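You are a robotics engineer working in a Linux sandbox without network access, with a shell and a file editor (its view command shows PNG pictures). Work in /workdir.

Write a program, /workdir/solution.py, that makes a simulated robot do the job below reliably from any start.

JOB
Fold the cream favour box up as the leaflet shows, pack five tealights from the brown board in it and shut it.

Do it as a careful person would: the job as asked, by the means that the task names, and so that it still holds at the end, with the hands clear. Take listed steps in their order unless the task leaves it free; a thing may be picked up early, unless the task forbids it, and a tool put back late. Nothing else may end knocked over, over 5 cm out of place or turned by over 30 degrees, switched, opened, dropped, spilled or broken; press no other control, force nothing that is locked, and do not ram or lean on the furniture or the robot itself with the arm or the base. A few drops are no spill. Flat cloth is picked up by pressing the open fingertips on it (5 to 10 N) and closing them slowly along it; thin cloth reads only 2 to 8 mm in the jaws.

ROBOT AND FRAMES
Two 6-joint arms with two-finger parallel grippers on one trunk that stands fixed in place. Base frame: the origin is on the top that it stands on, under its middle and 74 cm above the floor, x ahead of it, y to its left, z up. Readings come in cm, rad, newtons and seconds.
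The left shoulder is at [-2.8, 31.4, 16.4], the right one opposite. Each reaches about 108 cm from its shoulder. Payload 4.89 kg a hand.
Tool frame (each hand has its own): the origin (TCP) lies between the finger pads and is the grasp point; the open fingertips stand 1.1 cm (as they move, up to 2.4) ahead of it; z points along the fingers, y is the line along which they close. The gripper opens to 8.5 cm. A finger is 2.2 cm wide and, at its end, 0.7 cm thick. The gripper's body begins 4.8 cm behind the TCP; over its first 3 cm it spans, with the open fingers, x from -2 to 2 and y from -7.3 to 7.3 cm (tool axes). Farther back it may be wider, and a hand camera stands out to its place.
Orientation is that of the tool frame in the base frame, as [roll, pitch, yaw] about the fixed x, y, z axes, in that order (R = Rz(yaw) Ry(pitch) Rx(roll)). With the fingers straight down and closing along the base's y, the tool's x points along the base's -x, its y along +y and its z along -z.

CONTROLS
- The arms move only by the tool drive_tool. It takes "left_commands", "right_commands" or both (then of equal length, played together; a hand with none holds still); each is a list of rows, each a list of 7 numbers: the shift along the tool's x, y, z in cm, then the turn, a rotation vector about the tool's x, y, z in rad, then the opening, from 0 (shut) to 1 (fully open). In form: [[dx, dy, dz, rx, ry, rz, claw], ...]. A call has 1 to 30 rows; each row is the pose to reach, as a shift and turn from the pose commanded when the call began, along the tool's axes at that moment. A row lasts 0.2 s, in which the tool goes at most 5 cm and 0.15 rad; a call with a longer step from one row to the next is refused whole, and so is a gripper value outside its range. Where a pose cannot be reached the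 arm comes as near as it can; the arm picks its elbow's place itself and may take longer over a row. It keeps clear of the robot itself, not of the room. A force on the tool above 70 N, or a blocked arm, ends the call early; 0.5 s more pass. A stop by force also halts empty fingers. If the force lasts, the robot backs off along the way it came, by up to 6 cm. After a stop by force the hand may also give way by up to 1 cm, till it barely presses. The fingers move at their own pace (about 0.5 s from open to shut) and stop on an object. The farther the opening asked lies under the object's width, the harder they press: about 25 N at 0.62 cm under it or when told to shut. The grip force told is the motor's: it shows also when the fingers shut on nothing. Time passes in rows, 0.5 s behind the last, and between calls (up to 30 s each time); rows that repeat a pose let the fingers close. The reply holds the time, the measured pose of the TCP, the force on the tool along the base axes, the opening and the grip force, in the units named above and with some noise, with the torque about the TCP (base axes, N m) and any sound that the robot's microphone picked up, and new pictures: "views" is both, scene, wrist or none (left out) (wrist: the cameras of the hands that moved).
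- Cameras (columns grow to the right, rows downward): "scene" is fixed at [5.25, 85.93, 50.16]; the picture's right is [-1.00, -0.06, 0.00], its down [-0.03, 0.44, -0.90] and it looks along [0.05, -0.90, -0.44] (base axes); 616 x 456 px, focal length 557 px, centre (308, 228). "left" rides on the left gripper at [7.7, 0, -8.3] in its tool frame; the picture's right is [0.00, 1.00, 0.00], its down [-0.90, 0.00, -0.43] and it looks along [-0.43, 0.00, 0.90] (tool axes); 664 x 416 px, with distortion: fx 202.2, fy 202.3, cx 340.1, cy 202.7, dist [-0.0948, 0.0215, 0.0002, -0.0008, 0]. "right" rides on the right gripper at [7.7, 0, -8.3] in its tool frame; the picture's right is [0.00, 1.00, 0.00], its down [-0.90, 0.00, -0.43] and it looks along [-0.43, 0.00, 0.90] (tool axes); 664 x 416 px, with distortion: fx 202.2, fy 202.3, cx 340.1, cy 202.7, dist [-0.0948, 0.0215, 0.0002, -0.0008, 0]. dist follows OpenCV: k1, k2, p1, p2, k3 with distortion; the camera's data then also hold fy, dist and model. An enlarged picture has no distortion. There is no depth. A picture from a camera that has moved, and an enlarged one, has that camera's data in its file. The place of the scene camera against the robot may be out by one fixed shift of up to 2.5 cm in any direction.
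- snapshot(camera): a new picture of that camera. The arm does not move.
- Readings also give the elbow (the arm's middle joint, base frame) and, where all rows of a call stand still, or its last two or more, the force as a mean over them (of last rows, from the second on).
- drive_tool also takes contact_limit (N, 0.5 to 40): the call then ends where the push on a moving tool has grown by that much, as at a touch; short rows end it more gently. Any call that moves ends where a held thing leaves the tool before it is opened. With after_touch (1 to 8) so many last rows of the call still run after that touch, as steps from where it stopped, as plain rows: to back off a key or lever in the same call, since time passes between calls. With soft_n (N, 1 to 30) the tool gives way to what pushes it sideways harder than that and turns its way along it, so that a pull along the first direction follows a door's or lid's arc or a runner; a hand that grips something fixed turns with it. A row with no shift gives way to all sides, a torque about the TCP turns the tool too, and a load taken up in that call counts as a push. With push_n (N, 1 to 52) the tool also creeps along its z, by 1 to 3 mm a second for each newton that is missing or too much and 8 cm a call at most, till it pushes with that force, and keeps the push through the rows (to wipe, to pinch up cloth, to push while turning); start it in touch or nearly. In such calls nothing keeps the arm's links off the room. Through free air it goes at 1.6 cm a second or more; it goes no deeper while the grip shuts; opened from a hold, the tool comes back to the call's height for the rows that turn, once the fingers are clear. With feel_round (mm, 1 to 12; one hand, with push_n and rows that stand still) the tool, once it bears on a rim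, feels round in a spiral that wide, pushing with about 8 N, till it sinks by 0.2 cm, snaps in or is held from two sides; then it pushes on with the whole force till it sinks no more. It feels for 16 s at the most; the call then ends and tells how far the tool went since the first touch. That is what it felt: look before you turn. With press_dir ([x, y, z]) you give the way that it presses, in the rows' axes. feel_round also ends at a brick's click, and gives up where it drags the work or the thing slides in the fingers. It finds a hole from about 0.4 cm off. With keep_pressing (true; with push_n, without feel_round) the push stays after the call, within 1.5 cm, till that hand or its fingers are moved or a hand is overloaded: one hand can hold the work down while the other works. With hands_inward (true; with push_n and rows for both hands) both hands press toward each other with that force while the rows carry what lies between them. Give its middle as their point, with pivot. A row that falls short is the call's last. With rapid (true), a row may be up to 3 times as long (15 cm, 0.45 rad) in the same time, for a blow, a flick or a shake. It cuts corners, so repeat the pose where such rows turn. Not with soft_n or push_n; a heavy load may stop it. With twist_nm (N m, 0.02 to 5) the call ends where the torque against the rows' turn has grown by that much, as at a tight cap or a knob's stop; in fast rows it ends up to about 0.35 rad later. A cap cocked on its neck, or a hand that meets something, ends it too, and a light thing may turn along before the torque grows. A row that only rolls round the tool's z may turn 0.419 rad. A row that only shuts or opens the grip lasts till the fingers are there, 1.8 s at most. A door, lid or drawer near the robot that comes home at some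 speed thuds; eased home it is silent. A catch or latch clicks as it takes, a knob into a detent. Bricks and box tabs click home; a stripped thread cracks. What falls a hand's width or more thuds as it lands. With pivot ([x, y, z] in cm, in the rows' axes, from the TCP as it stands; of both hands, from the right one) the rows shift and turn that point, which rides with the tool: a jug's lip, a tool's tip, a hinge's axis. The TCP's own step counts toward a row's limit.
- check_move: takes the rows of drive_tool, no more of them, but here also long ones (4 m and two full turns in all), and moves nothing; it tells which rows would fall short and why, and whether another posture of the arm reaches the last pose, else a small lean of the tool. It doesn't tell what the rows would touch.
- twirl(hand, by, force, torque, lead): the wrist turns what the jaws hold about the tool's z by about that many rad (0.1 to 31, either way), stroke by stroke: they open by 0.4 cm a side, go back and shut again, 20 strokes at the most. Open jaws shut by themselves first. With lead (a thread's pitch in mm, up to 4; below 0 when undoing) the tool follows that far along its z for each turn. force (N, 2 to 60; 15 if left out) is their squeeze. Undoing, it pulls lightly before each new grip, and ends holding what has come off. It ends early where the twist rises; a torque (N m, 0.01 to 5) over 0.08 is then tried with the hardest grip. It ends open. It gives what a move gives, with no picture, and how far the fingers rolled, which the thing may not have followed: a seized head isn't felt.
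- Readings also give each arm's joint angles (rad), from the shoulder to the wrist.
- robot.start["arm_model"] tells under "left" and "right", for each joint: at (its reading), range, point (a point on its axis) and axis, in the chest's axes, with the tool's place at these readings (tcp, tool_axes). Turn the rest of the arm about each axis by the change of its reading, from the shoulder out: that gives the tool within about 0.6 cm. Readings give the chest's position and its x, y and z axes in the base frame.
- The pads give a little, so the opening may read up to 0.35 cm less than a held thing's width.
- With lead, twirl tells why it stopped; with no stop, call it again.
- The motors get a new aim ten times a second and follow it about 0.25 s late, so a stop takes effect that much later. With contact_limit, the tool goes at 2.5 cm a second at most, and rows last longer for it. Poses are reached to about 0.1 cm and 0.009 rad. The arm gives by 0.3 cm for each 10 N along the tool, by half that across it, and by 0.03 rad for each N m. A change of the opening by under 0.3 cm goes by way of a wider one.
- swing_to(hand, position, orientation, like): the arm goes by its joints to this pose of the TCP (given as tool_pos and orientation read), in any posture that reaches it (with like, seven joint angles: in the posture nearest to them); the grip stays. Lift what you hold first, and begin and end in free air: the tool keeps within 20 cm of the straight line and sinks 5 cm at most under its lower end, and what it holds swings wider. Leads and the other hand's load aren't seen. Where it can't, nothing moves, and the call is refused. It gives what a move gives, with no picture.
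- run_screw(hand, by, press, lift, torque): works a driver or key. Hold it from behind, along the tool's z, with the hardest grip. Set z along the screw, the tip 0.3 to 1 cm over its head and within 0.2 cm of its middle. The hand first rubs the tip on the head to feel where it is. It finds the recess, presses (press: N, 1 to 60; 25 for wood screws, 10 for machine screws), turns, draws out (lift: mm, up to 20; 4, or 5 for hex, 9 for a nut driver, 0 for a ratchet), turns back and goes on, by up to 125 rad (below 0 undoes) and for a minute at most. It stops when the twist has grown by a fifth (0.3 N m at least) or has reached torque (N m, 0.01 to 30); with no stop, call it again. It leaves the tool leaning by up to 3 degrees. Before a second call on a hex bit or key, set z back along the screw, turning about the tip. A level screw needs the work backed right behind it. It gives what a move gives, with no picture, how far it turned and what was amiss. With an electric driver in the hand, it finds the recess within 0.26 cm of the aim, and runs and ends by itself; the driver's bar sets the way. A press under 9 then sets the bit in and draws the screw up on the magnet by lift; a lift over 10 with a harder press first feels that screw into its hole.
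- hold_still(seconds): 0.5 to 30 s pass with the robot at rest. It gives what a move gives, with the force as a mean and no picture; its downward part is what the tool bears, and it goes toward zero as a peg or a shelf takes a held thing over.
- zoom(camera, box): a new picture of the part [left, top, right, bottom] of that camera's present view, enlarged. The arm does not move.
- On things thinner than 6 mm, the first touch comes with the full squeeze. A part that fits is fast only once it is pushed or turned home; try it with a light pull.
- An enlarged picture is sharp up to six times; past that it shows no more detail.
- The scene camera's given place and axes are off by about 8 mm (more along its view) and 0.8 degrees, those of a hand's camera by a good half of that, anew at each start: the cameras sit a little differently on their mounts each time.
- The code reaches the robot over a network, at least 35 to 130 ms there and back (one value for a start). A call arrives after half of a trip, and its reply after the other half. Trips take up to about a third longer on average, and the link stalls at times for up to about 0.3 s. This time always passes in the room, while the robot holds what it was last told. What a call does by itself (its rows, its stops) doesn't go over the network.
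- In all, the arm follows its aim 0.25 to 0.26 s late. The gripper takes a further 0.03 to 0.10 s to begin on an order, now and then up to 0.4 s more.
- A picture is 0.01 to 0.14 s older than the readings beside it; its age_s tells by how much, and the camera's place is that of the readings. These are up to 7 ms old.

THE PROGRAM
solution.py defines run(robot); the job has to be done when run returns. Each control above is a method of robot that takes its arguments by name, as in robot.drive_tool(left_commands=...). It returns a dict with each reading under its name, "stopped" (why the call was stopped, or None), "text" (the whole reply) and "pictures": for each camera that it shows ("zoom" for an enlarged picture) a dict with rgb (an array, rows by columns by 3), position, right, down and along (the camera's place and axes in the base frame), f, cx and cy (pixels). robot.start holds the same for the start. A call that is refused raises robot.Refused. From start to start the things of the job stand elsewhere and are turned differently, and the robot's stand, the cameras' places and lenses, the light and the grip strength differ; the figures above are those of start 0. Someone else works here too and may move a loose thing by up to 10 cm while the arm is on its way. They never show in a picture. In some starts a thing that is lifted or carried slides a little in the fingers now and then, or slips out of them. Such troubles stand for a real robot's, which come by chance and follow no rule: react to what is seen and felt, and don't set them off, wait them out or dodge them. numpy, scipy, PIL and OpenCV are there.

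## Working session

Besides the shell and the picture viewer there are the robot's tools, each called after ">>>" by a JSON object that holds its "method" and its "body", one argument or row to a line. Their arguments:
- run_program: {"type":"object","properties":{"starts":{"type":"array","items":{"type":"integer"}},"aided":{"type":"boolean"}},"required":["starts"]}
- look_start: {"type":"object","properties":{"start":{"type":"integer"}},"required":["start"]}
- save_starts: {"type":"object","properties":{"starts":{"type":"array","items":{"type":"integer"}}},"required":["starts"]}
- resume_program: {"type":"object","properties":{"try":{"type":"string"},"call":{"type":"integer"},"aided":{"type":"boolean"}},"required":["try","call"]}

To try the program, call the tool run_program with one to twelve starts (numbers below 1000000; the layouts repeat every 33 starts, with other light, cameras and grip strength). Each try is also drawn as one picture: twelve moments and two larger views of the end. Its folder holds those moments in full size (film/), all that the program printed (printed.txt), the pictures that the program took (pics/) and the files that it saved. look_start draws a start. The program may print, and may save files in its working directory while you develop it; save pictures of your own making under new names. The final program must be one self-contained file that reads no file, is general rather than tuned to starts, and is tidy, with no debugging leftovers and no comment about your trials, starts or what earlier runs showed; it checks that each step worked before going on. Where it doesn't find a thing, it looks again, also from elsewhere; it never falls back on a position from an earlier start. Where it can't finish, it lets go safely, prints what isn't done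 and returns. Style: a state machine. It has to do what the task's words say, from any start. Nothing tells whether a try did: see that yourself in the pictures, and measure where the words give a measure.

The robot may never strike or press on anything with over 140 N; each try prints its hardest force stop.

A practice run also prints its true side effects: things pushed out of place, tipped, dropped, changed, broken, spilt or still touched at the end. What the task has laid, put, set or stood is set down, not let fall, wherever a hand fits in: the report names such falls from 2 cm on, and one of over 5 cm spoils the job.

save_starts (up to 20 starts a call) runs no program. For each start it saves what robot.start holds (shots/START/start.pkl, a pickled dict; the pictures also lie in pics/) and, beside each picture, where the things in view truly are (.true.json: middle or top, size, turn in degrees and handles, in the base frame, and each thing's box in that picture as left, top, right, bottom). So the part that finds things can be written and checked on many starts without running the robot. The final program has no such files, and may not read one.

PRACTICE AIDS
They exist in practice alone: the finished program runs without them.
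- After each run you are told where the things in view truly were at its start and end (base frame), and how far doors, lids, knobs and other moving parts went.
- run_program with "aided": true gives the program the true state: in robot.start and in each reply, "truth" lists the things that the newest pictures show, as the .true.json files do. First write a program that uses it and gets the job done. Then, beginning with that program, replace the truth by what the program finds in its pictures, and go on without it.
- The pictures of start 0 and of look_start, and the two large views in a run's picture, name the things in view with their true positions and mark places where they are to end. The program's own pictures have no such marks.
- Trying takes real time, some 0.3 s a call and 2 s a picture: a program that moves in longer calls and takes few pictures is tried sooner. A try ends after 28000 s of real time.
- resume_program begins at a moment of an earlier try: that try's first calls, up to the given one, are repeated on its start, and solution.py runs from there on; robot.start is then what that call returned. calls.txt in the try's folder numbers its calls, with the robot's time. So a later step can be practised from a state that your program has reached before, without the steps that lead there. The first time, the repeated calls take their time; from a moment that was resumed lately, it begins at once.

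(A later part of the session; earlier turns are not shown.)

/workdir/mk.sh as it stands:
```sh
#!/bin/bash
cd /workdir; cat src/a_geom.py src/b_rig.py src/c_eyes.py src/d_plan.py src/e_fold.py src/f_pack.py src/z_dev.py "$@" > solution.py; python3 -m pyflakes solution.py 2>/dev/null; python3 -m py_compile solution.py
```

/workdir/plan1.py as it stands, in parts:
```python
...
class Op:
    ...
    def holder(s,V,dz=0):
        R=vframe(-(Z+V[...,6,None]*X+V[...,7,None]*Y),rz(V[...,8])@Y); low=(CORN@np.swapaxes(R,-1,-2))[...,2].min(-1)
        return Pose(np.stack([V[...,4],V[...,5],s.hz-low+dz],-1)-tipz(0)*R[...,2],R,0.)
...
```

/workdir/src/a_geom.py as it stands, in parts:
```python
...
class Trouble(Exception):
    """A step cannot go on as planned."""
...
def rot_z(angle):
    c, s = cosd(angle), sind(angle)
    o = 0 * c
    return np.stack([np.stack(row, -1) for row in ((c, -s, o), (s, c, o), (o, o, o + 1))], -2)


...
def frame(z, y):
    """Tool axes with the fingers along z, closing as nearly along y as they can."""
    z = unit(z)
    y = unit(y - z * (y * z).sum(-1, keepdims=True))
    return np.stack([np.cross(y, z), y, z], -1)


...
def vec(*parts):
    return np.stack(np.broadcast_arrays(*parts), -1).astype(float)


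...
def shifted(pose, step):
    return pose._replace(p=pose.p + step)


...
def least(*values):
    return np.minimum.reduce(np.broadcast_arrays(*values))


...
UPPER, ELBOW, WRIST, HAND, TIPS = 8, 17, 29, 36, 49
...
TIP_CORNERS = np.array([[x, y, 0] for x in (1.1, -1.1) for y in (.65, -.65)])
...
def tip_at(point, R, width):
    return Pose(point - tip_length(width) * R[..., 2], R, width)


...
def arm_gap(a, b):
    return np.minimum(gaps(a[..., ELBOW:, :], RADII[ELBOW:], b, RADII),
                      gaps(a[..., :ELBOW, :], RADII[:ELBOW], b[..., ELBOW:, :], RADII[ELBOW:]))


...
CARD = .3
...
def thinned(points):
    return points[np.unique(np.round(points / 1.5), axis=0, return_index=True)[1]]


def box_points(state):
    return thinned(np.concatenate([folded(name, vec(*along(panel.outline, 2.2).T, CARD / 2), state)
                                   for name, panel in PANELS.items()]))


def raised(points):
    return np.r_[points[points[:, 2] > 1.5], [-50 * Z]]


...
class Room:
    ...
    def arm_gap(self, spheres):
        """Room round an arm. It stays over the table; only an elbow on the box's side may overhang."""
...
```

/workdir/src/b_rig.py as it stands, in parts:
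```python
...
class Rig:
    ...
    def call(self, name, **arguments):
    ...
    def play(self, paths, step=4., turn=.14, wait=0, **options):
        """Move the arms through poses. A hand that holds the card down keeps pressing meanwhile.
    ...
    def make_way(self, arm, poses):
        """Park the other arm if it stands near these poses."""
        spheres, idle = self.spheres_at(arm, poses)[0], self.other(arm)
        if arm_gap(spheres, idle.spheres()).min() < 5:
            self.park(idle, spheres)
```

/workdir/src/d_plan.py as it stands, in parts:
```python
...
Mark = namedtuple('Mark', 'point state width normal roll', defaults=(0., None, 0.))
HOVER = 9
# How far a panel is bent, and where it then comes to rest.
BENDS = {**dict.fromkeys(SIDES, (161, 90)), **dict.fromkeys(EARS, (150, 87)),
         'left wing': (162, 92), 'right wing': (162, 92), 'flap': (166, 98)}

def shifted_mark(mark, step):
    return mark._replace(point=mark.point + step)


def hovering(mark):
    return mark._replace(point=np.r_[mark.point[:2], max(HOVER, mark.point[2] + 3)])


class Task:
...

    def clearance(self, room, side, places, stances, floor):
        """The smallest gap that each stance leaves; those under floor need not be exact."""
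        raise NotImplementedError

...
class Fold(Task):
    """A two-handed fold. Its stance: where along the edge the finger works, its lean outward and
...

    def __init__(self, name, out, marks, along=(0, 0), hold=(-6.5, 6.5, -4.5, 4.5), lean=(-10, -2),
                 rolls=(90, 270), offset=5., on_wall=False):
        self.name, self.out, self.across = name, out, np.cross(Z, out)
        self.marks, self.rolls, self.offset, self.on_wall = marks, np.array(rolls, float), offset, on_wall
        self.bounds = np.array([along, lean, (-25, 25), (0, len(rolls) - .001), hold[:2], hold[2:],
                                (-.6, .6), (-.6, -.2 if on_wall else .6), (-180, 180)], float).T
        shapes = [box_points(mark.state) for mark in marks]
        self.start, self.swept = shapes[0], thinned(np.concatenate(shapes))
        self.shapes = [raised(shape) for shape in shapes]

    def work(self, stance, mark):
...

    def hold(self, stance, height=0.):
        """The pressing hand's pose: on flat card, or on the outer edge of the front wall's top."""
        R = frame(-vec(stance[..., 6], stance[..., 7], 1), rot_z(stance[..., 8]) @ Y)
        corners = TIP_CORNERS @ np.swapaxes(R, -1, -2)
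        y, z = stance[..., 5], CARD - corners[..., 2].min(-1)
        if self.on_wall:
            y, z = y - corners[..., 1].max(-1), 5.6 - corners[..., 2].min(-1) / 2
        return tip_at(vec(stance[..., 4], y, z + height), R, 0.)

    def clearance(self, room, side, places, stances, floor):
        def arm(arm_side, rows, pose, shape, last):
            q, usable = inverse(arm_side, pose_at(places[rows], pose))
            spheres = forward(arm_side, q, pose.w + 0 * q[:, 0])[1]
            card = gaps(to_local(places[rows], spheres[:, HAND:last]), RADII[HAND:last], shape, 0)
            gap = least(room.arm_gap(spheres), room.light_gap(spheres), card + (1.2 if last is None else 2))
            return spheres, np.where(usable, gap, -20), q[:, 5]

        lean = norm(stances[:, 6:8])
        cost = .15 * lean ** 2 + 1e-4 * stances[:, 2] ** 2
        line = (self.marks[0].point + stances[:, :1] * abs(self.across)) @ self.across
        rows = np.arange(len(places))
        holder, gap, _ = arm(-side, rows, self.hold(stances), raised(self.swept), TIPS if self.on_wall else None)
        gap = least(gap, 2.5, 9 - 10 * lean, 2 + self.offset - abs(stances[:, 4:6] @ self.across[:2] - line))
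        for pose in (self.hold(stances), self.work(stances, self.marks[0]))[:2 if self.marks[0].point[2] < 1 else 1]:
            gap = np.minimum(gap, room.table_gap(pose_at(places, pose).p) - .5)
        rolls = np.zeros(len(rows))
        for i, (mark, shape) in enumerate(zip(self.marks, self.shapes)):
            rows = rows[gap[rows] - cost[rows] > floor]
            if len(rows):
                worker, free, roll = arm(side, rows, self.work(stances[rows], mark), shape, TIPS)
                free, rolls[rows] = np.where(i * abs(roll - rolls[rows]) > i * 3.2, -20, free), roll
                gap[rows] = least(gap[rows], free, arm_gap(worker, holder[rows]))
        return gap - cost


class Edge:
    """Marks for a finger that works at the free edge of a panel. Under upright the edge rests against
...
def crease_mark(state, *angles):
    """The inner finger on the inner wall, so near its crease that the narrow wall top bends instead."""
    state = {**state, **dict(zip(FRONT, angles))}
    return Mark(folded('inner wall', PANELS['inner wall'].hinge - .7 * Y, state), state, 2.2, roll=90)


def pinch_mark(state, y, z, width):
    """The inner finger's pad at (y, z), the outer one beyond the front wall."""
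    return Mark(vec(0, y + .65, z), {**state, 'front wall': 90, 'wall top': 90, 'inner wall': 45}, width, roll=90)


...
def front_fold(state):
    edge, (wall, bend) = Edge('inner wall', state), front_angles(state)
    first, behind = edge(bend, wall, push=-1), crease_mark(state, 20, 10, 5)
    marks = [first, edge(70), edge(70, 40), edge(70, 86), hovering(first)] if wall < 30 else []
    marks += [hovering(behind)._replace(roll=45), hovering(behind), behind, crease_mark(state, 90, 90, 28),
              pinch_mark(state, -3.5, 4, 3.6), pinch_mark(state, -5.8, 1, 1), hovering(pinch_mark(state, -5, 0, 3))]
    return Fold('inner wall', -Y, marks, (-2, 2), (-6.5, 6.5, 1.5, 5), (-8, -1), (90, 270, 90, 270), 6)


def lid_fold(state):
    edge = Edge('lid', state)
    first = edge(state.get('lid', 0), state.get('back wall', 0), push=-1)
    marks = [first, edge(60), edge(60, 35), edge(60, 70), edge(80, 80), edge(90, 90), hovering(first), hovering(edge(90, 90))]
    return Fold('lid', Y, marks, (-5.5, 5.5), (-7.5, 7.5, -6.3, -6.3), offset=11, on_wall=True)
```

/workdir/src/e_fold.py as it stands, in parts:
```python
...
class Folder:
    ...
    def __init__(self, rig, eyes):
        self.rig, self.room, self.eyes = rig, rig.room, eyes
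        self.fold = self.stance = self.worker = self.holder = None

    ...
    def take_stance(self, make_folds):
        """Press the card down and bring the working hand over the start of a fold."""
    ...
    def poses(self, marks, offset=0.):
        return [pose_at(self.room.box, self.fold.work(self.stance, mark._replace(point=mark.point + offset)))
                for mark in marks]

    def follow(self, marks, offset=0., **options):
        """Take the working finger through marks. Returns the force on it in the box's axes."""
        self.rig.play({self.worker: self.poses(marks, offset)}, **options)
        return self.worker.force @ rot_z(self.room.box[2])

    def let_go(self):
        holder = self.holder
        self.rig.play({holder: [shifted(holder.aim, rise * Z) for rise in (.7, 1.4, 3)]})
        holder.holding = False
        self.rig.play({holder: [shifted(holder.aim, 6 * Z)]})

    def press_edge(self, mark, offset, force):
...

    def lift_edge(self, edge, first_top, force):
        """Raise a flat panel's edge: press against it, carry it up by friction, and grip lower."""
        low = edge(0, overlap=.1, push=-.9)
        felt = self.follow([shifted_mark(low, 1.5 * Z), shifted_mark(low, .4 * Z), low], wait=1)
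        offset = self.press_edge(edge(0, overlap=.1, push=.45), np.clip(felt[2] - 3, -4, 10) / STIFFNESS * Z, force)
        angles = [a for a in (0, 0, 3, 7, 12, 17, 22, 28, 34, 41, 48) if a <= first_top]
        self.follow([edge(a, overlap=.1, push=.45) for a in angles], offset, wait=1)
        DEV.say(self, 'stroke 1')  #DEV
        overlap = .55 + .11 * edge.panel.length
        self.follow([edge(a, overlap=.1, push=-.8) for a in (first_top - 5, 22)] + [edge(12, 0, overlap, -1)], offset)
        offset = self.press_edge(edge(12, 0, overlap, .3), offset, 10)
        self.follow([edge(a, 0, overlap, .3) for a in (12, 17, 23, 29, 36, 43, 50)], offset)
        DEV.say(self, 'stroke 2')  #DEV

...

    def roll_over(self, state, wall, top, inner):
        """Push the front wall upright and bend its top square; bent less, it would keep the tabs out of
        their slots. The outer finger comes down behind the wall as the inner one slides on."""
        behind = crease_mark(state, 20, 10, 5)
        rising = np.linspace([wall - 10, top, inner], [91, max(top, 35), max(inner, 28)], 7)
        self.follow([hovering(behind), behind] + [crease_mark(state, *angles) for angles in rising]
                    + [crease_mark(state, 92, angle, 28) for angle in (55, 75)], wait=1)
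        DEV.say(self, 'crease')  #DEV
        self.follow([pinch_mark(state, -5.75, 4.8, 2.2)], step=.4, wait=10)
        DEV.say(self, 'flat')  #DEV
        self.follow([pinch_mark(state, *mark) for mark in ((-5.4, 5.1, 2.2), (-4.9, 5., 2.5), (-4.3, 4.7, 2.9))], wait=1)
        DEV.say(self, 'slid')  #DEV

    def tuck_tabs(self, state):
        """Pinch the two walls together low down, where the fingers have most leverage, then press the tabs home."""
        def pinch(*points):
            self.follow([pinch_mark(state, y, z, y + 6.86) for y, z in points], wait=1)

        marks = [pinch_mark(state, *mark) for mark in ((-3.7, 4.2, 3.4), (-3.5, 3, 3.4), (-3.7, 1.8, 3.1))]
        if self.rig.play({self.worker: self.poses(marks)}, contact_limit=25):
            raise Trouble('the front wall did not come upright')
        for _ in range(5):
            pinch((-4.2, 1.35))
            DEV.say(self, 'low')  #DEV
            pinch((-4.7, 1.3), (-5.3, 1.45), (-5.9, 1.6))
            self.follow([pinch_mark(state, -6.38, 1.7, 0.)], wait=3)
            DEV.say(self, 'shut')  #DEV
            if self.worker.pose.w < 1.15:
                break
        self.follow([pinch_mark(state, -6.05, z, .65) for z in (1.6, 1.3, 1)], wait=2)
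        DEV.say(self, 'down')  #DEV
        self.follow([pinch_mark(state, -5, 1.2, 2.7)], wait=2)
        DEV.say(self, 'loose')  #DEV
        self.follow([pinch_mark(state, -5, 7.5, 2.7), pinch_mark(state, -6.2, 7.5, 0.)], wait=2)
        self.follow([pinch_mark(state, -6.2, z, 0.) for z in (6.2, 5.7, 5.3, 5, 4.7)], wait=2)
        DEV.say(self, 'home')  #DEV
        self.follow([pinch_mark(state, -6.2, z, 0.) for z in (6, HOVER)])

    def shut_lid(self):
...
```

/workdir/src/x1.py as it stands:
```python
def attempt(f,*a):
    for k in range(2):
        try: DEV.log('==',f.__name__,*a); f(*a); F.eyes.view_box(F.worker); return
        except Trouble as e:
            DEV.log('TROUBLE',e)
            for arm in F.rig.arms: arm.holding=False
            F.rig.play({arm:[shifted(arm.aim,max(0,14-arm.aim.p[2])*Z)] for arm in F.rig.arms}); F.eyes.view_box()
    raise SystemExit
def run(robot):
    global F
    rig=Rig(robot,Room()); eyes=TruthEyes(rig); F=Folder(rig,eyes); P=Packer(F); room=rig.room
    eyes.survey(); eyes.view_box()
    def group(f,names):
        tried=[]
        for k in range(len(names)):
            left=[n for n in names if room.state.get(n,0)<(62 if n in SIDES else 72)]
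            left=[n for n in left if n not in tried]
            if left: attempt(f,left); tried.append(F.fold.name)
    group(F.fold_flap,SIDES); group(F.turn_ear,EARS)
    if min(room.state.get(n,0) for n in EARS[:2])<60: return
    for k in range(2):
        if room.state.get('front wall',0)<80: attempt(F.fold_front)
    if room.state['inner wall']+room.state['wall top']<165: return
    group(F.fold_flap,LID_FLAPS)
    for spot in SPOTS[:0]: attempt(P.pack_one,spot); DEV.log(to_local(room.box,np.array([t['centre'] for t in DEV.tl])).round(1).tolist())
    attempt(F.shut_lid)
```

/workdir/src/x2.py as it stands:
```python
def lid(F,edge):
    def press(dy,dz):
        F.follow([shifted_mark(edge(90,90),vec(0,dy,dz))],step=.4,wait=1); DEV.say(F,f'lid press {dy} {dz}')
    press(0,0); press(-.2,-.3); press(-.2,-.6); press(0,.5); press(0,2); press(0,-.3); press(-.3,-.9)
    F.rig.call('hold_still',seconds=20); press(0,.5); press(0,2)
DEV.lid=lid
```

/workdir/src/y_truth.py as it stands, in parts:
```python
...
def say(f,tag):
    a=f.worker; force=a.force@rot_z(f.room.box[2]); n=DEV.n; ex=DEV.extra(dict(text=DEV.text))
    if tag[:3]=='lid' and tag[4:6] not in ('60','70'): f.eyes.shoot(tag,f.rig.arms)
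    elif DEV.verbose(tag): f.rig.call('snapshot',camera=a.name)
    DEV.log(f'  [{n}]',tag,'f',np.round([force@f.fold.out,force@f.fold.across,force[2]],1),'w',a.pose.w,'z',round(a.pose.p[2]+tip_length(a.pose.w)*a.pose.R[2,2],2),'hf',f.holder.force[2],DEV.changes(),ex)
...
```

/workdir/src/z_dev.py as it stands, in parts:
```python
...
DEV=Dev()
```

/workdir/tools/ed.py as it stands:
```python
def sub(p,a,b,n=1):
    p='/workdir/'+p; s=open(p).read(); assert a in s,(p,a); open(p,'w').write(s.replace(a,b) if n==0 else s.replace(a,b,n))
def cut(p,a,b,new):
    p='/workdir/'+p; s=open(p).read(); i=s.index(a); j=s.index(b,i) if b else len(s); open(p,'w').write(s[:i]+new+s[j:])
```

```bash
cd /workdir; ls runs/041_start1/pics | tail -50 | tr '\n' ' '; cat tools/mont.py; sed -n '/def fold_front/,/def shut_lid/p' runs/040_start11/solution.py; sed -n '/== shut_lid/,$p' runs/041_start1/log.txt | head -20 | cut -c1-200
```

```text
486_left.json 486_left.png 487_right.json 487_right.png 489_left.json 489_left.png 490_right.json 490_right.png 492_left.json 492_left.png 493_right.json 493_right.png 495_left.json 495_left.png 496_right.json 496_right.png 499_left.json 499_left.png 500_right.json 500_right.png 502_left.json 502_left.png 503_right.json 503_right.png 505_left.json 505_left.png 506_right.json 506_right.png 508_left.json 508_left.png 509_right.json 509_right.png 511_left.json 511_left.png 512_right.json 512_right.png 514_left.json 514_left.png 515_right.json 515_right.png 518_left.json 518_left.png 519_right.json 519_right.png 521_left.json 521_left.png 522_right.json 522_right.png 528_left.json 528_left.png import sys, numpy as np
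from PIL import Image, ImageDraw
def mont(files, out, cols=3, scale=1.0, labels=None):
    ims=[Image.open(f).convert('RGB') if isinstance(f,str) else Image.fromarray(f) for f in files]
    w=max(i.width for i in ims); h=max(i.height for i in ims)
    w=int(w*scale);h=int(h*scale)
    rows=(len(ims)+cols-1)//cols
    M=Image.new('RGB',(w*cols,h*rows))
    for k,i in enumerate(ims):
        i=i.resize((int(i.width*scale),int(i.height*scale)),Image.LANCZOS)
        d=ImageDraw.Draw(i); d.text((3,3),labels[k] if labels else (files[k][-40:] if isinstance(files[k],str) else str(k)),fill=(255,255,0))
        M.paste(i,((k%cols)*w,(k//cols)*h))
    M.save(out)
if __name__=='__main__':
    mont(sys.argv[4:],sys.argv[1],int(sys.argv[2]),float(sys.argv[3]))
    def fold_front(self):
        self.take_stance(lambda state: [front_fold(state)])
        state = self.room.state
        edge, (wall, bend) = Edge('inner wall', state), front_angles(state)
        if wall < 35:
            self.raise_front(edge, wall, bend)
            wall, bend = 51, 33
        if bend < 60:
            self.flatten_top(state)
            wall, bend = 51, 78
        self.roll_over(edge, wall, bend)
        self.tuck_tabs(state)
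        self.room.state = {**state, **dict.fromkeys(FRONT + SIDES + EARS[:2], 90)}
        self.let_go()

    def raise_front(self, edge, wall, bend):
        if wall + bend < 20:
            self.lift_edge(edge, 41, 16)
        else:
            self.catch_edge(edge, bend - 5, wall)
        self.follow([edge(a, wall) for a in (56, 63, 70)] + [edge(70, a) for a in np.linspace(wall, 83, 11)], wait=1)
        DEV.say(self, 'up')  #DEV
        self.follow([edge(*angles) for angles in ((58, 80), (48, 70), (38, 58), (28, 45), (20, 36))])

    def flatten_top(self, state):
        """Bend the wall top square by itself; bent less, it would keep the tabs out of their slots."""
        marks = [crease_mark(state, *angles) for angles in (
            (32, 20, 15), (42, 20, 15), (52, 22, 18), (65, 28, 22), (78, 32, 25), (90, 35, 28), (92, 55, 28), (92, 75, 28))]
        self.follow([shifted_mark(marks[0], 3 * Z)] + marks, wait=1)
        DEV.say(self, 'crease')  #DEV
        self.follow([shifted_mark(marks[-1], vec(0, .2, -1.1))], step=.4, wait=3)
        DEV.say(self, 'flat')  #DEV
        self.follow([crease_mark(state, wall, 50, 22) for wall in (88, 75, 62, 48, 36)])

    def roll_over(self, edge, wall, bend):
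        """The inner finger rolls the inner wall over; the outer one comes down behind the front wall."""
        near = edge(bend - 18, wall - 3)
        self.follow([shifted_mark(near, -4 * Y)] + [hovering(near)._replace(roll=roll) for roll in range(0, 91, 15)])
        self.follow([straddling(hovering(near)), straddling(near)], wait=1)
        DEV.say(self, 'open')  #DEV
        self.follow([straddling(edge(bend, a)) for a in np.linspace(wall, 84, 6)]
                    + [straddling(edge(a, 87)) for a in np.linspace(bend, 108, 5)], wait=1)
        DEV.say(self, 'catch')  #DEV

    def tuck_tabs(self, state):
        """Pinch the two walls together low down, where the fingers have most leverage, then press the tabs home."""
        def pinch(*points):
            self.follow([pinch_mark(state, y, z, y + 6.86) for y, z in points], wait=1)

        self.follow([pinch_mark(state, -2.6, z, width) for z, width in ((4.5, 5.5), (4.4, 4.9))])
        pinch((-2.6, 4.3), (-2.85, 3.4), (-3.25, 2.5), (-3.7, 1.8))
        for _ in range(5):
            pinch((-4.2, 1.35))
            DEV.say(self, 'low')  #DEV
            pinch((-4.7, 1.3), (-5.3, 1.45), (-5.9, 1.6))
            self.follow([pinch_mark(state, -6.38, 1.7, 0.)], wait=3)
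            DEV.say(self, 'shut')  #DEV
            if self.worker.pose.w < 1.15:
                break
        self.follow([pinch_mark(state, -6.05, z, .65) for z in (1.6, 1.3, 1)], wait=2)
        DEV.say(self, 'down')  #DEV
        self.follow([pinch_mark(state, -5, 1.2, 2.7)], wait=2)
        DEV.say(self, 'loose')  #DEV
        self.follow([pinch_mark(state, -5, 7.5, 2.7), pinch_mark(state, -6.2, 7.5, 0.)], wait=2)
        self.follow([pinch_mark(state, -6.2, z, 0.) for z in (6.2, 5.7, 5.3, 5, 4.7)], wait=2)
        DEV.say(self, 'home')  #DEV
        self.follow([pinch_mark(state, -6.2, z, 0.) for z in (6, HOVER)])

    def shut_lid(self):
== shut_lid
 plan lid 2.4 -1 [  5.13  -3.92 -19.1    0.61  -1.99  -6.3   -0.2   -0.37  12.27]
   stop: stopped in row 1 (right hand): the force on the tool changed by as much as was asked; the commanded pose now lies on the row's line, as far along as the tool got |  [ 0.46 -0.2   2.66  2.7   
 touch -0.3401250337749582 [-0.4  0.2  0.1]
  [420] preload f [2.4 0.2 0.4] w 0.01 z 0.3 hf 1.6  
  [421] preload f [ 8.7 -1.6  0.1] w 0.01 z 0.24 hf 2.7  
  [422] stroke 1 f [ 4.2 -2.6  2.9] w 0.01 z 8.45 hf 2.5  
  [424] preload f [ 9.5 -1.9  2.1] w 0.01 z 1.08 hf 3.2  
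  [425] stroke 2 f [ 3.2 -1.5  0.6] w 0.01 z 8.06 hf 0.8  
  [426] lid f [ 1.6 -1.  -0.7] w 0.01 z 10.0 hf -1.0 lid=45.1 
  [429] lid 60 15 f [ 2.2 -0.4  0.8] w 0.01 z 12.63 hf 0.0 lid=58.5 
  [431] lid 60 35 f [ 0.7 -0.6  0.8] w 0.01 z 14.77 hf 0.5 lid=78.0 
  [433] lid 60 55 f [ 3.1 -0.9  2.3] w 0.01 z 15.21 hf 1.5 right wing=95.5 lid=88.2 
  [435] lid 60 70 f [ 1.5 -1.5  0.2] w 0.01 z 14.18 hf 0.7 right wing=109.7 lid=90.8 right back ear=147.7 
  [437] lid 70 75 f [-0.   0.5  1. ] w 0.01 z 12.06 hf 0.5 lid=104.1 right back ear=161.1 
  [439] lid 80 80 f [-0.2 -0.2 -1.1] w 0.01 z 9.53 hf 0.0 right back ear=94.1 right wing=91.4 
  [442] lid 85 85 f [-0.3 -0.5 -0.1] w 0.01 z 7.8 hf -0.3  
  [445] lid 90 88 f [-0.   0.3  0.2] w 0.01 z 6.09 hf 0.6 back wall=15.4 
  [448] lid press 0 0 f [-0.5  0.3 -0.3] w 0.01 z 5.82 hf 0.7  
  [451] lid press -0.2 -0.3 f [ 0.5 -0.8 -0.3] w 0.01 z 5.47 hf 0.3  
```

```bash
cd /workdir; ls runs/041_start1/pics | grep png | awk -F_ '$1>455 && $1<492' | tr '\n' ' '; tail -75 runs/041_start1/calls.txt | head -30 | cut -c1-100
```

```text
457_right.png 463_left.png 464_right.png 473_left.png 474_right.png 476_left.png 478_left.png 480_left.png 482_left.png 484_left.png 486_left.png 487_right.png 489_left.png 490_right.png 406 867.4 s drive_tool
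407 869.6 s drive_tool
408 869.6 s snapshot
409 873.3 s drive_tool
410 873.3 s snapshot
411 874.3 s drive_tool
412 876.5 s drive_tool
413 877.7 s drive_tool
414 878.9 s drive_tool
415 881.5 s drive_tool
416 881.5 s snapshot
417 881.6 s snapshot
418 883.2 s drive_tool
419 884.5 s drive_tool
420 885.5 s drive_tool
421 888.3 s drive_tool
422 889.5 s drive_tool
423 890.8 s drive_tool
424 892.8 s drive_tool
425 893.8 s drive_tool
426 893.8 s snapshot
427 893.9 s snapshot
428 895.1 s drive_tool
429 895.1 s snapshot
430 896.5 s drive_tool
431 896.5 s snapshot
432 897.9 s drive_tool
433 898.0 s snapshot
434 899.1 s drive_tool
435 899.2 s snapshot
```

```bash
cd /workdir; p=runs/041_start1/pics; python3 tools/mont.py tmp/m.png 3 0.8 $p/464_right.png $p/474_right.png $p/476_left.png $p/478_left.png $p/480_left.png $p/482_left.png $p/484_left.png $p/487_right.png $p/490_right.png
```

```text
(no output)
```

View /workdir/tmp/m.png

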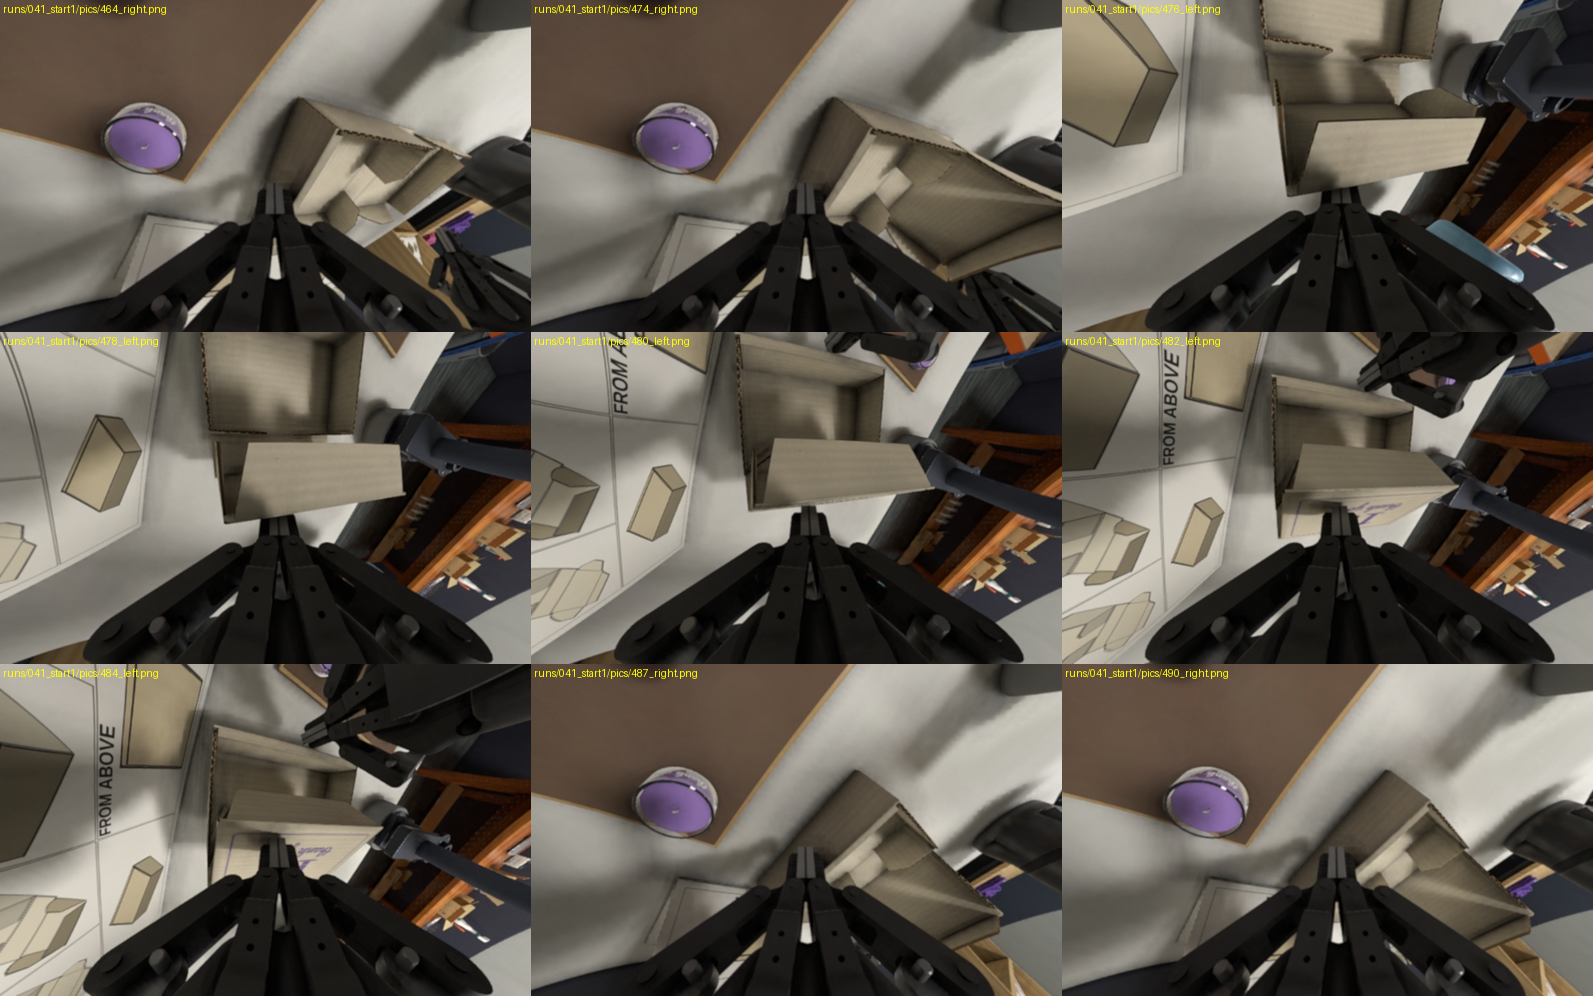

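View /workdir/runs/041_start1/film.png

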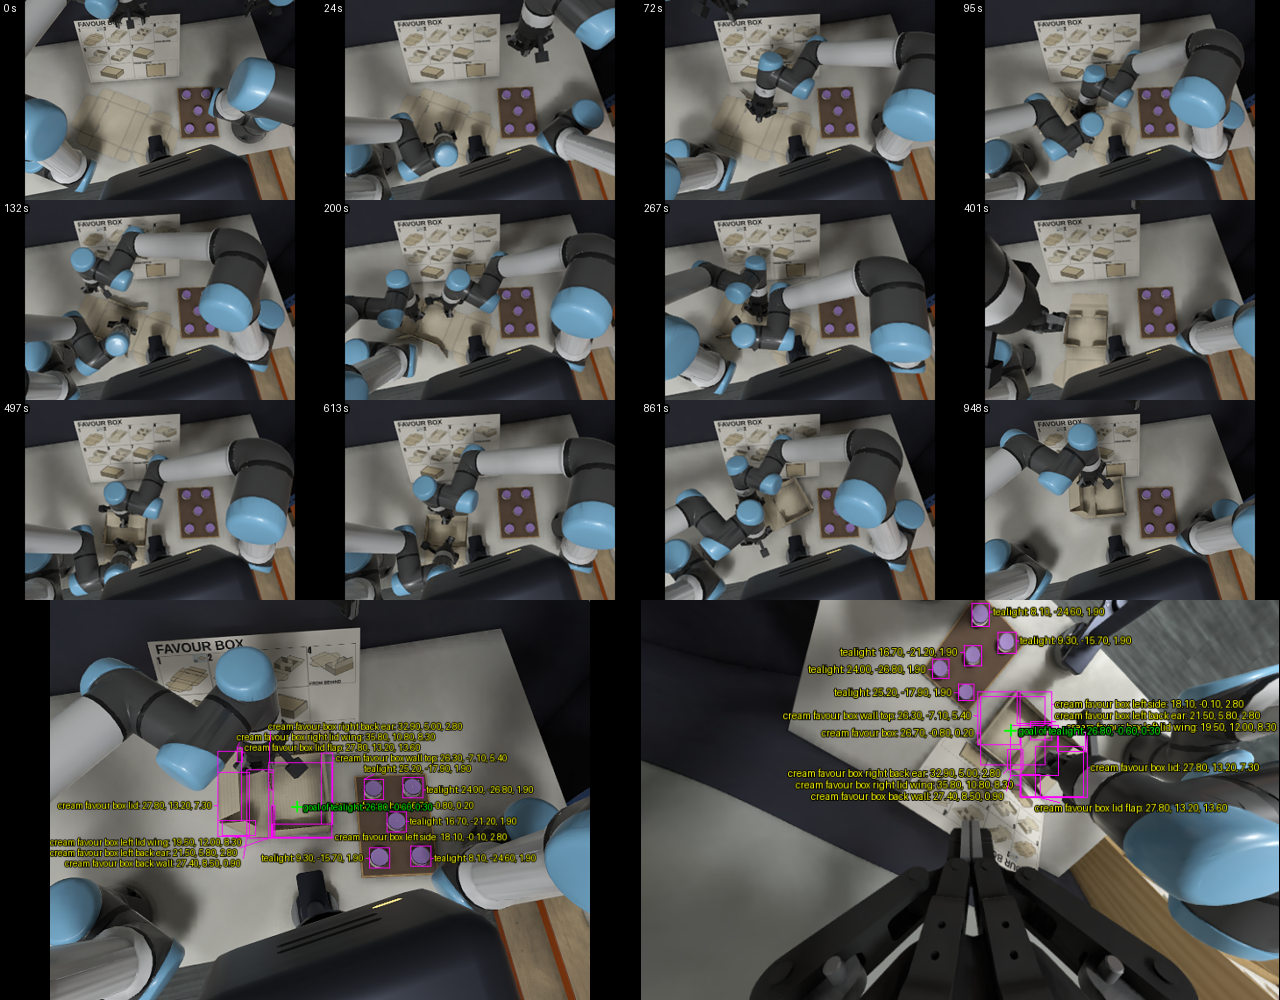

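```bash
cd /workdir; cat tools/ed.py; cat tools/dry.py | head -60
```

```text
def sub(p,a,b,n=1):
    p='/workdir/'+p; s=open(p).read(); assert a in s,(p,a); open(p,'w').write(s.replace(a,b) if n==0 else s.replace(a,b,n))
def cut(p,a,b,new):
    p='/workdir/'+p; s=open(p).read(); i=s.index(a); j=s.index(b,i) if b else len(s); open(p,'w').write(s[:i]+new+s[j:])
"""Kinematic dry run of the whole sequence with perfect perception: dry.py starts..."""
import sys,os,pickle,time,json
os.environ['OMP_NUM_THREADS']='1'
sys.path.insert(0,'/workdir/tools'); os.chdir('/workdir')
LAY=pickle.load(open('tmp/layouts.pkl','rb'))
src=open('solution.py').read().replace("open('log.txt','a')","open('/workdir/tmp/dry%d.txt','w')"%os.getpid()); exec(src)
class Fake:
    class Refused(Exception): pass
    def __init__(s,n):
        s.start=pickle.load(open(f'shots/{n}/start.pkl','rb')); s.r={k:v for k,v in s.start.items() if k!='pictures'}; s.r['text']=''; s.t=0; s.worst=9; s.bad=0
        s.P={h:Arm(h,s.start).pose for h in('left','right')}
    def drive_tool(s,views=None,contact_limit=None,**k):
        stop=None; Sp={}
        for h,side in(('left',-1),('right',1)):
            rows=k.get(h+'_commands'); p0=s.P[h]
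            if not rows: continue
            prev=p0; ps=[]
            for r in rows:
                P=Pose(p0.p+p0.R@r[:3],p0.R@Rotation.from_rotvec(r[3:6]).as_matrix(),r[6]*8.5)
                assert norm(P.p-prev.p)<=5.001 and norm(turn_between(P.R,prev.R))<=.1501 and 0<=r[6]<=1,(r,len(rows)); prev=P; ps.append(P)
            if contact_limit==4 and s.folder.holder is not None and h==s.folder.holder.name and s.mode=='fold': P=shifted(P,.65*Z); stop='as much as was asked'
            q,ok=inverse(side,Pose(*map(np.array,zip(*ps))))
            q0=inverse(side,p0)[0]; jump=abs(np.diff(np.r_[[q0],q],axis=0)).max(); other='left' if side==1 else 'right'
            S=forward(side,q,np.array([x.w for x in ps]))[1]; g=arm_gap(S,forward(-side,inverse(-side,s.P[other])[0],0.)[1]).min(); rg=s.folder.room.arm_gap(S).min()
            if not ok.all() or jump>.5 or g<.3 or (rg<0 and s.t>8): s.bad+=1; DEV.log('!!!',h,'ok',ok.all(),'jump',round(jump,2),'gap',round(g,1),'room',round(rg,1),'qmin',q.min(0),'qmax',q.max(0))
            s.P[h]=P; s.t+=.2*len(rows); q=inverse(side,P)[0]
            s.r.update({h+'_tool_pos':P.p,h+'_orientation':Rotation.from_matrix(P.R).as_euler('xyz'),h+'_gripper_width':P.w if s.mode!='pack' or P.w>0 else 4.1,h+'_joint angles':np.insert(q,2,0),h+'_ft_force':[0,0,35 if P.p[2]<9 else 0]})
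        s.t+=.6; return {**s.r,'stopped':stop,'time':s.t}
    def hold_still(s,seconds): s.t+=seconds; return {**s.r,'stopped':None,'time':s.t}
    def snapshot(s,camera): return {**s.r,'stopped':None,'time':s.t,'pictures':{}}
class DryEyes(Eyes):
    def view_box(s,fav=None):
        room=s.room; s.go_look(to_world(room.box,np.array([[0,3.,0]]))[0],room.box[2]+np.array([0,180,20,-20,160,200]),(24,29,34),fav)
    def confirm_box(s,*a): pass
    def find_light(s,arm,i): return s.room.lights[i]
DEV.say=DEV.tuck=DEV.lid=lambda *a:0
follow=Folder.follow
def f2(self,*a,**k): follow(self,*a,**k); return self.fold.out*15+3*Z
Folder.follow=f2
sb=Folder.shift_box
def sb2(self,goal):
    v=self.eyes.view_box; self.eyes.view_box=lambda a:(setattr(self.room,'box',goal),v(a)); self.moves+=1
    try: sb(self,goal)
    finally: self.eyes.view_box=v
Folder.shift_box=sb2
mr=Folder.make_room
for n in map(int,sys.argv[1:]):
    l=LAY[n%33]; fk=Fake(n); room=Room(); rig=Rig(fk,room); eyes=DryEyes(rig); F=fk.folder=Folder(rig,eyes); P=Packer(F); F.moves=0; fk.mode='fold'; t=time.time(); out=[]
    DEV.log('#### start',n)
    try:
        for a in rig.arms:
            if abs(a.pose.p[1])>66:
                foot=FOOT*[1,a.side,1]; d=(a.pose.p-foot)*[1,1,0]; rig.play({a:[shifted(a.aim,-d*(1-34/norm(d)))]})
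        rig.play({a:[Pose(np.r_[a.aim.p[:2],44],a.aim.R,0.)] for a in rig.arms})
        room.table=(-35,25) if l['lf'][0][0]<0 else (-4,60)
        room.box,room.board,room.leaflet=(np.array([*l[k][0][:2],l[k][1]],float) for k in('box','board','lf')); room.lights=np.array([[*p[:2],1.9] for p in l['tl']])
        steps=[(F.fold_flap,SIDES)]*2+[(getattr(F,os.environ.get('EAR','turn_ear')),EARS)]*4+[(F.fold_front,)]+[(F.fold_flap,LID_FLAPS)]*3+[(P.pack_one,k) for k in SPOTS]+[(F.shut_lid,)]
        eyes.view_box()
        for f,*a in steps:
            if a and type(a[0])==list: a=[[k for k in a[0] if room.state.get(k,0)<60]]
```

```bash
cd /workdir; cat > tmp/e1.py <<'EOF'
import sys; sys.path.insert(0,'tools')
from ed import *
D='src/d_plan.py'; E='src/e_fold.py'
sub(D,"""    def __init__(self, name, out, marks, along=(0, 0), hold=(-6.5, 6.5, -4.5, 4.5), lean=(-10, -2),
                 rolls=(90, 270), offset=5., on_wall=False):""","""    def __init__(self, name, out, marks, along=(0, 0), hold=(-6.5, 6.5, -4.5, 4.5), lean=(-10, -2),
                 rolls=(90, 270), offset=5., on_wall=False, alone=()):""")
sub(D,"""        self.marks, self.rolls, self.offset, self.on_wall = marks, np.array(rolls, float), offset, on_wall
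""","""        self.marks, self.held = [*marks, *alone], len(marks)
        self.rolls, self.offset, self.on_wall = np.array(rolls, float), offset, on_wall
""")
sub(D,"""        shapes = [box_points(mark.state) for mark in marks]
        self.start, self.swept = shapes[0], thinned(np.concatenate(shapes))
        self.shapes = [raised(shape) for shape in shapes]
""","""        shapes = [box_points(mark.state) for mark in self.marks]
        self.start, self.swept = shapes[0], thinned(np.concatenate(shapes))
        self.shapes = [raised(shape) for shape in shapes]
        self.swept_held = thinned(np.concatenate(self.shapes[:self.held]))
""")
cut(D,"    def hold(self, stance","    def clearance(self, room, side, places, stances, floor):\n        def arm(arm_side",'''    def hold(self, stance, height=0.):
        """The pressing hand's pose: on flat card, or with its lowest corner on the front wall's top."""
        R = frame(-vec(stance[..., 6], stance[..., 7], 1), rot_z(stance[..., 8]) @ Y)
        corners = TIP_CORNERS @ np.swapaxes(R, -1, -2)
        lowest = np.take_along_axis(corners, corners[..., 2].argmin(-1)[..., None, None], -2)[..., 0, :]
        point = vec(stance[..., 4], stance[..., 5], (WALL_HEIGHT if self.on_wall else CARD) + height)
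        return tip_at(point - lowest * [0, self.on_wall, 1], R, 0.)

''')
sub(D,"raised(self.swept), TIPS if self.on_wall else None)","self.swept_held, TIPS if self.on_wall else None)")
sub(D,"gap[rows] = least(gap[rows], free, arm_gap(worker, holder[rows]))","gap[rows] = least(gap[rows], free, arm_gap(worker, holder[rows]) if i < self.held else 9)")
sub(D,"HOVER = 9\n","HOVER, WALL_HEIGHT = 9, 5.6\n")
sub(D,'''    """The inner finger on the inner wall, so near its crease that the narrow wall top bends instead."""''','''    """Shut fingers on the inner wall, so near its crease that the narrow wall top bends instead."""''')
sub(D,"state, 2.2, roll=90)","state, roll=90)")
sub(D,"pinch_mark(state, -3.5, 4, 3.6), pinch_mark","pinch_mark(state, -2.9, 4.6, 6), pinch_mark")
cut(D,"    marks = [first, edge(60), edge(60, 35)",None,'''    marks = [first, edge(40), edge(42, 40), edge(45, 65), edge(50, 90), hovering(first)]
    return Fold('lid', Y, marks, (-5.5, 5.5), (-7, 7, -6.4, -6.4), offset=11, on_wall=True,
                alone=[edge(72, 84), edge(90, 90), hovering(edge(90, 90))])

''')
cut(E,"    def roll_over(self","    def tuck_tabs",'''    def roll_over(self, state, wall, top, inner):
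        """Push the front wall upright and bend its top square; bent less, it would keep the tabs out of
        their slots. The fingers stay shut meanwhile, as a single one would curl. Then, while the inner
        finger keeps the wall up, the outer one comes down behind it."""
        behind = crease_mark(state, 20, 10, 5)
        rising = np.linspace([wall - 10, top, inner], [91, max(top, 35), max(inner, 28)], 7)
        self.follow([hovering(behind), behind] + [crease_mark(state, *angles) for angles in rising]
                    + [crease_mark(state, 92, angle, 28) for angle in (55, 75)], wait=1)
        DEV.say(self, 'crease')  #DEV
        self.follow([pinch_mark(state, -5.85, 4.6, 0.)], step=.4, wait=10)
        DEV.say(self, 'flat')  #DEV
        self.follow([pinch_mark(state, y, z, 0.) for y, z in (
            (-5.85, 5.1), (-5.7, 5.5), (-5.2, 5.65), (-4.4, 5.8), (-3.6, 5.9), (-2.9, 6))])
        DEV.say(self, 'slid')  #DEV
        self.follow([pinch_mark(state, -2.9, 6, width) for width in np.linspace(.6, 6, 10)], wait=1)
        DEV.say(self, 'open')  #DEV
        marks = [pinch_mark(state, -2.7, z, width) for z, width in ((5.2, 6), (4.6, 6), (4.5, 5.2), (4.4, 4.5))]
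        if self.rig.play({self.worker: self.poses(marks)}, contact_limit=15):
            raise Trouble('the front wall did not stay upright')
        DEV.say(self, 'catch')  #DEV

''')
cut(E,"        marks = [pinch_mark(state, *mark) for mark in ((-3.7, 4.2","        for _ in range(5):","        pinch((-2.6, 4.3), (-2.85, 3.4), (-3.25, 2.5), (-3.7, 1.8))\n")
sub(E,"""        self.rig.play({holder: [shifted(holder.aim, rise * Z) for rise in (.7, 1.4, 3)]})
        holder.holding = False
        self.rig.play({holder: [shifted(holder.aim, 6 * Z)]})
""","""        away = Z + rot_z(self.room.box[2]) @ -Y * self.fold.on_wall
        holder.holding = False
        self.rig.play({holder: [shifted(holder.aim, rise * Z) for rise in (.7, 1.4)]
                       + [shifted(holder.aim, 1.4 * Z + (4 if self.fold.on_wall else 7.6) * away)]})
""")
cut(E,"    def shut_lid",None,'''    def shut_lid(self):
        """The back wall comes up first, so that the wings pass over the ears; it gives a little again as
        the flap passes the front wall."""
        self.take_stance(lambda state: [lid_fold(state)])
        edge = Edge('lid', self.room.state)
        self.lift_edge(edge, 34, 10, 36)
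        for angles in ((40, 5), (40, 15), (40, 25), (42, 40), (44, 55), (45, 70), (47, 82), (50, 92)):
            self.follow([edge(*angles, 1.9)], step=1.5)
            DEV.say(self, 'rise %d %d' % angles)  #DEV
        self.rig.call('hold_still', seconds=9)
        self.let_go()
        closing = [edge(*angles, 1.9) for angles in ((58, 88), (66, 84), (72, 82), (78, 83), (84, 86), (88, 89))]
        self.rig.make_way(self.worker, self.poses(closing))
        DEV.say(self, 'lid alone')  #DEV
        for mark in closing:
            self.follow([mark], step=1.)
            DEV.say(self, f"lid {mark.state['lid']} {mark.state['back wall']}")  #DEV
        DEV.lid(self, edge)  #DEV
        self.follow([hovering(edge(90, 90))])

''')
sub(E,"def lift_edge(self, edge, first_top, force):","def lift_edge(self, edge, first_top, force, top=50):")
sub(E,"for a in (12, 17, 23, 29, 36, 43, 50)], offset)","for a in (12, 17, 23, 29, 36, 43, 50) if a <= top], offset)")
sub(D,"'left wing': (162, 92), 'right wing': (162, 92)","'left wing': (166, 95), 'right wing': (166, 95)")
sub('src/x1.py',"SPOTS[:0]","SPOTS")
sub('src/x1.py',"            F.rig.play({arm:[shifted","            F.rig.play({F.worker:[F.worker.aim._replace(w=F.worker.aim.w and F.worker.aim.w+1)]},wait=3)\n            F.rig.play({arm:[shifted")
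sub('src/y_truth.py',"if tag[:3]=='lid' and tag[4:6] not in ('60','70')","if tag[:3]=='lid'")
open('src/x2.py','w').write('''def lid(F,edge):
    def press(dy,dz):
        F.follow([shifted_mark(edge(90,90,1.9),vec(0,dy,dz))],step=.4,wait=1); DEV.say(F,f'lid press {dy} {dz}')
    press(0,0); press(-.2,-.3); press(0,.5); press(0,2); press(0,-.3); press(-.3,-.7)
    F.rig.call('hold_still',seconds=20); press(0,.5); press(0,2)
DEV.lid=lid
''')
EOF
python3 tmp/e1.py; ./mk.sh src/y_truth.py src/x1.py src/x2.py; (timeout 500 python3 tools/dry.py 1 & timeout 500 python3 tools/dry.py 25; wait) 2>&1 | tail
```

```text
25 0100010011000000 bad 1 sim 988 cpu 122
log /workdir/tmp/dry7096.txt
1 0000010111000000 bad 1 sim 928 cpu 137
log /workdir/tmp/dry7095.txt
```

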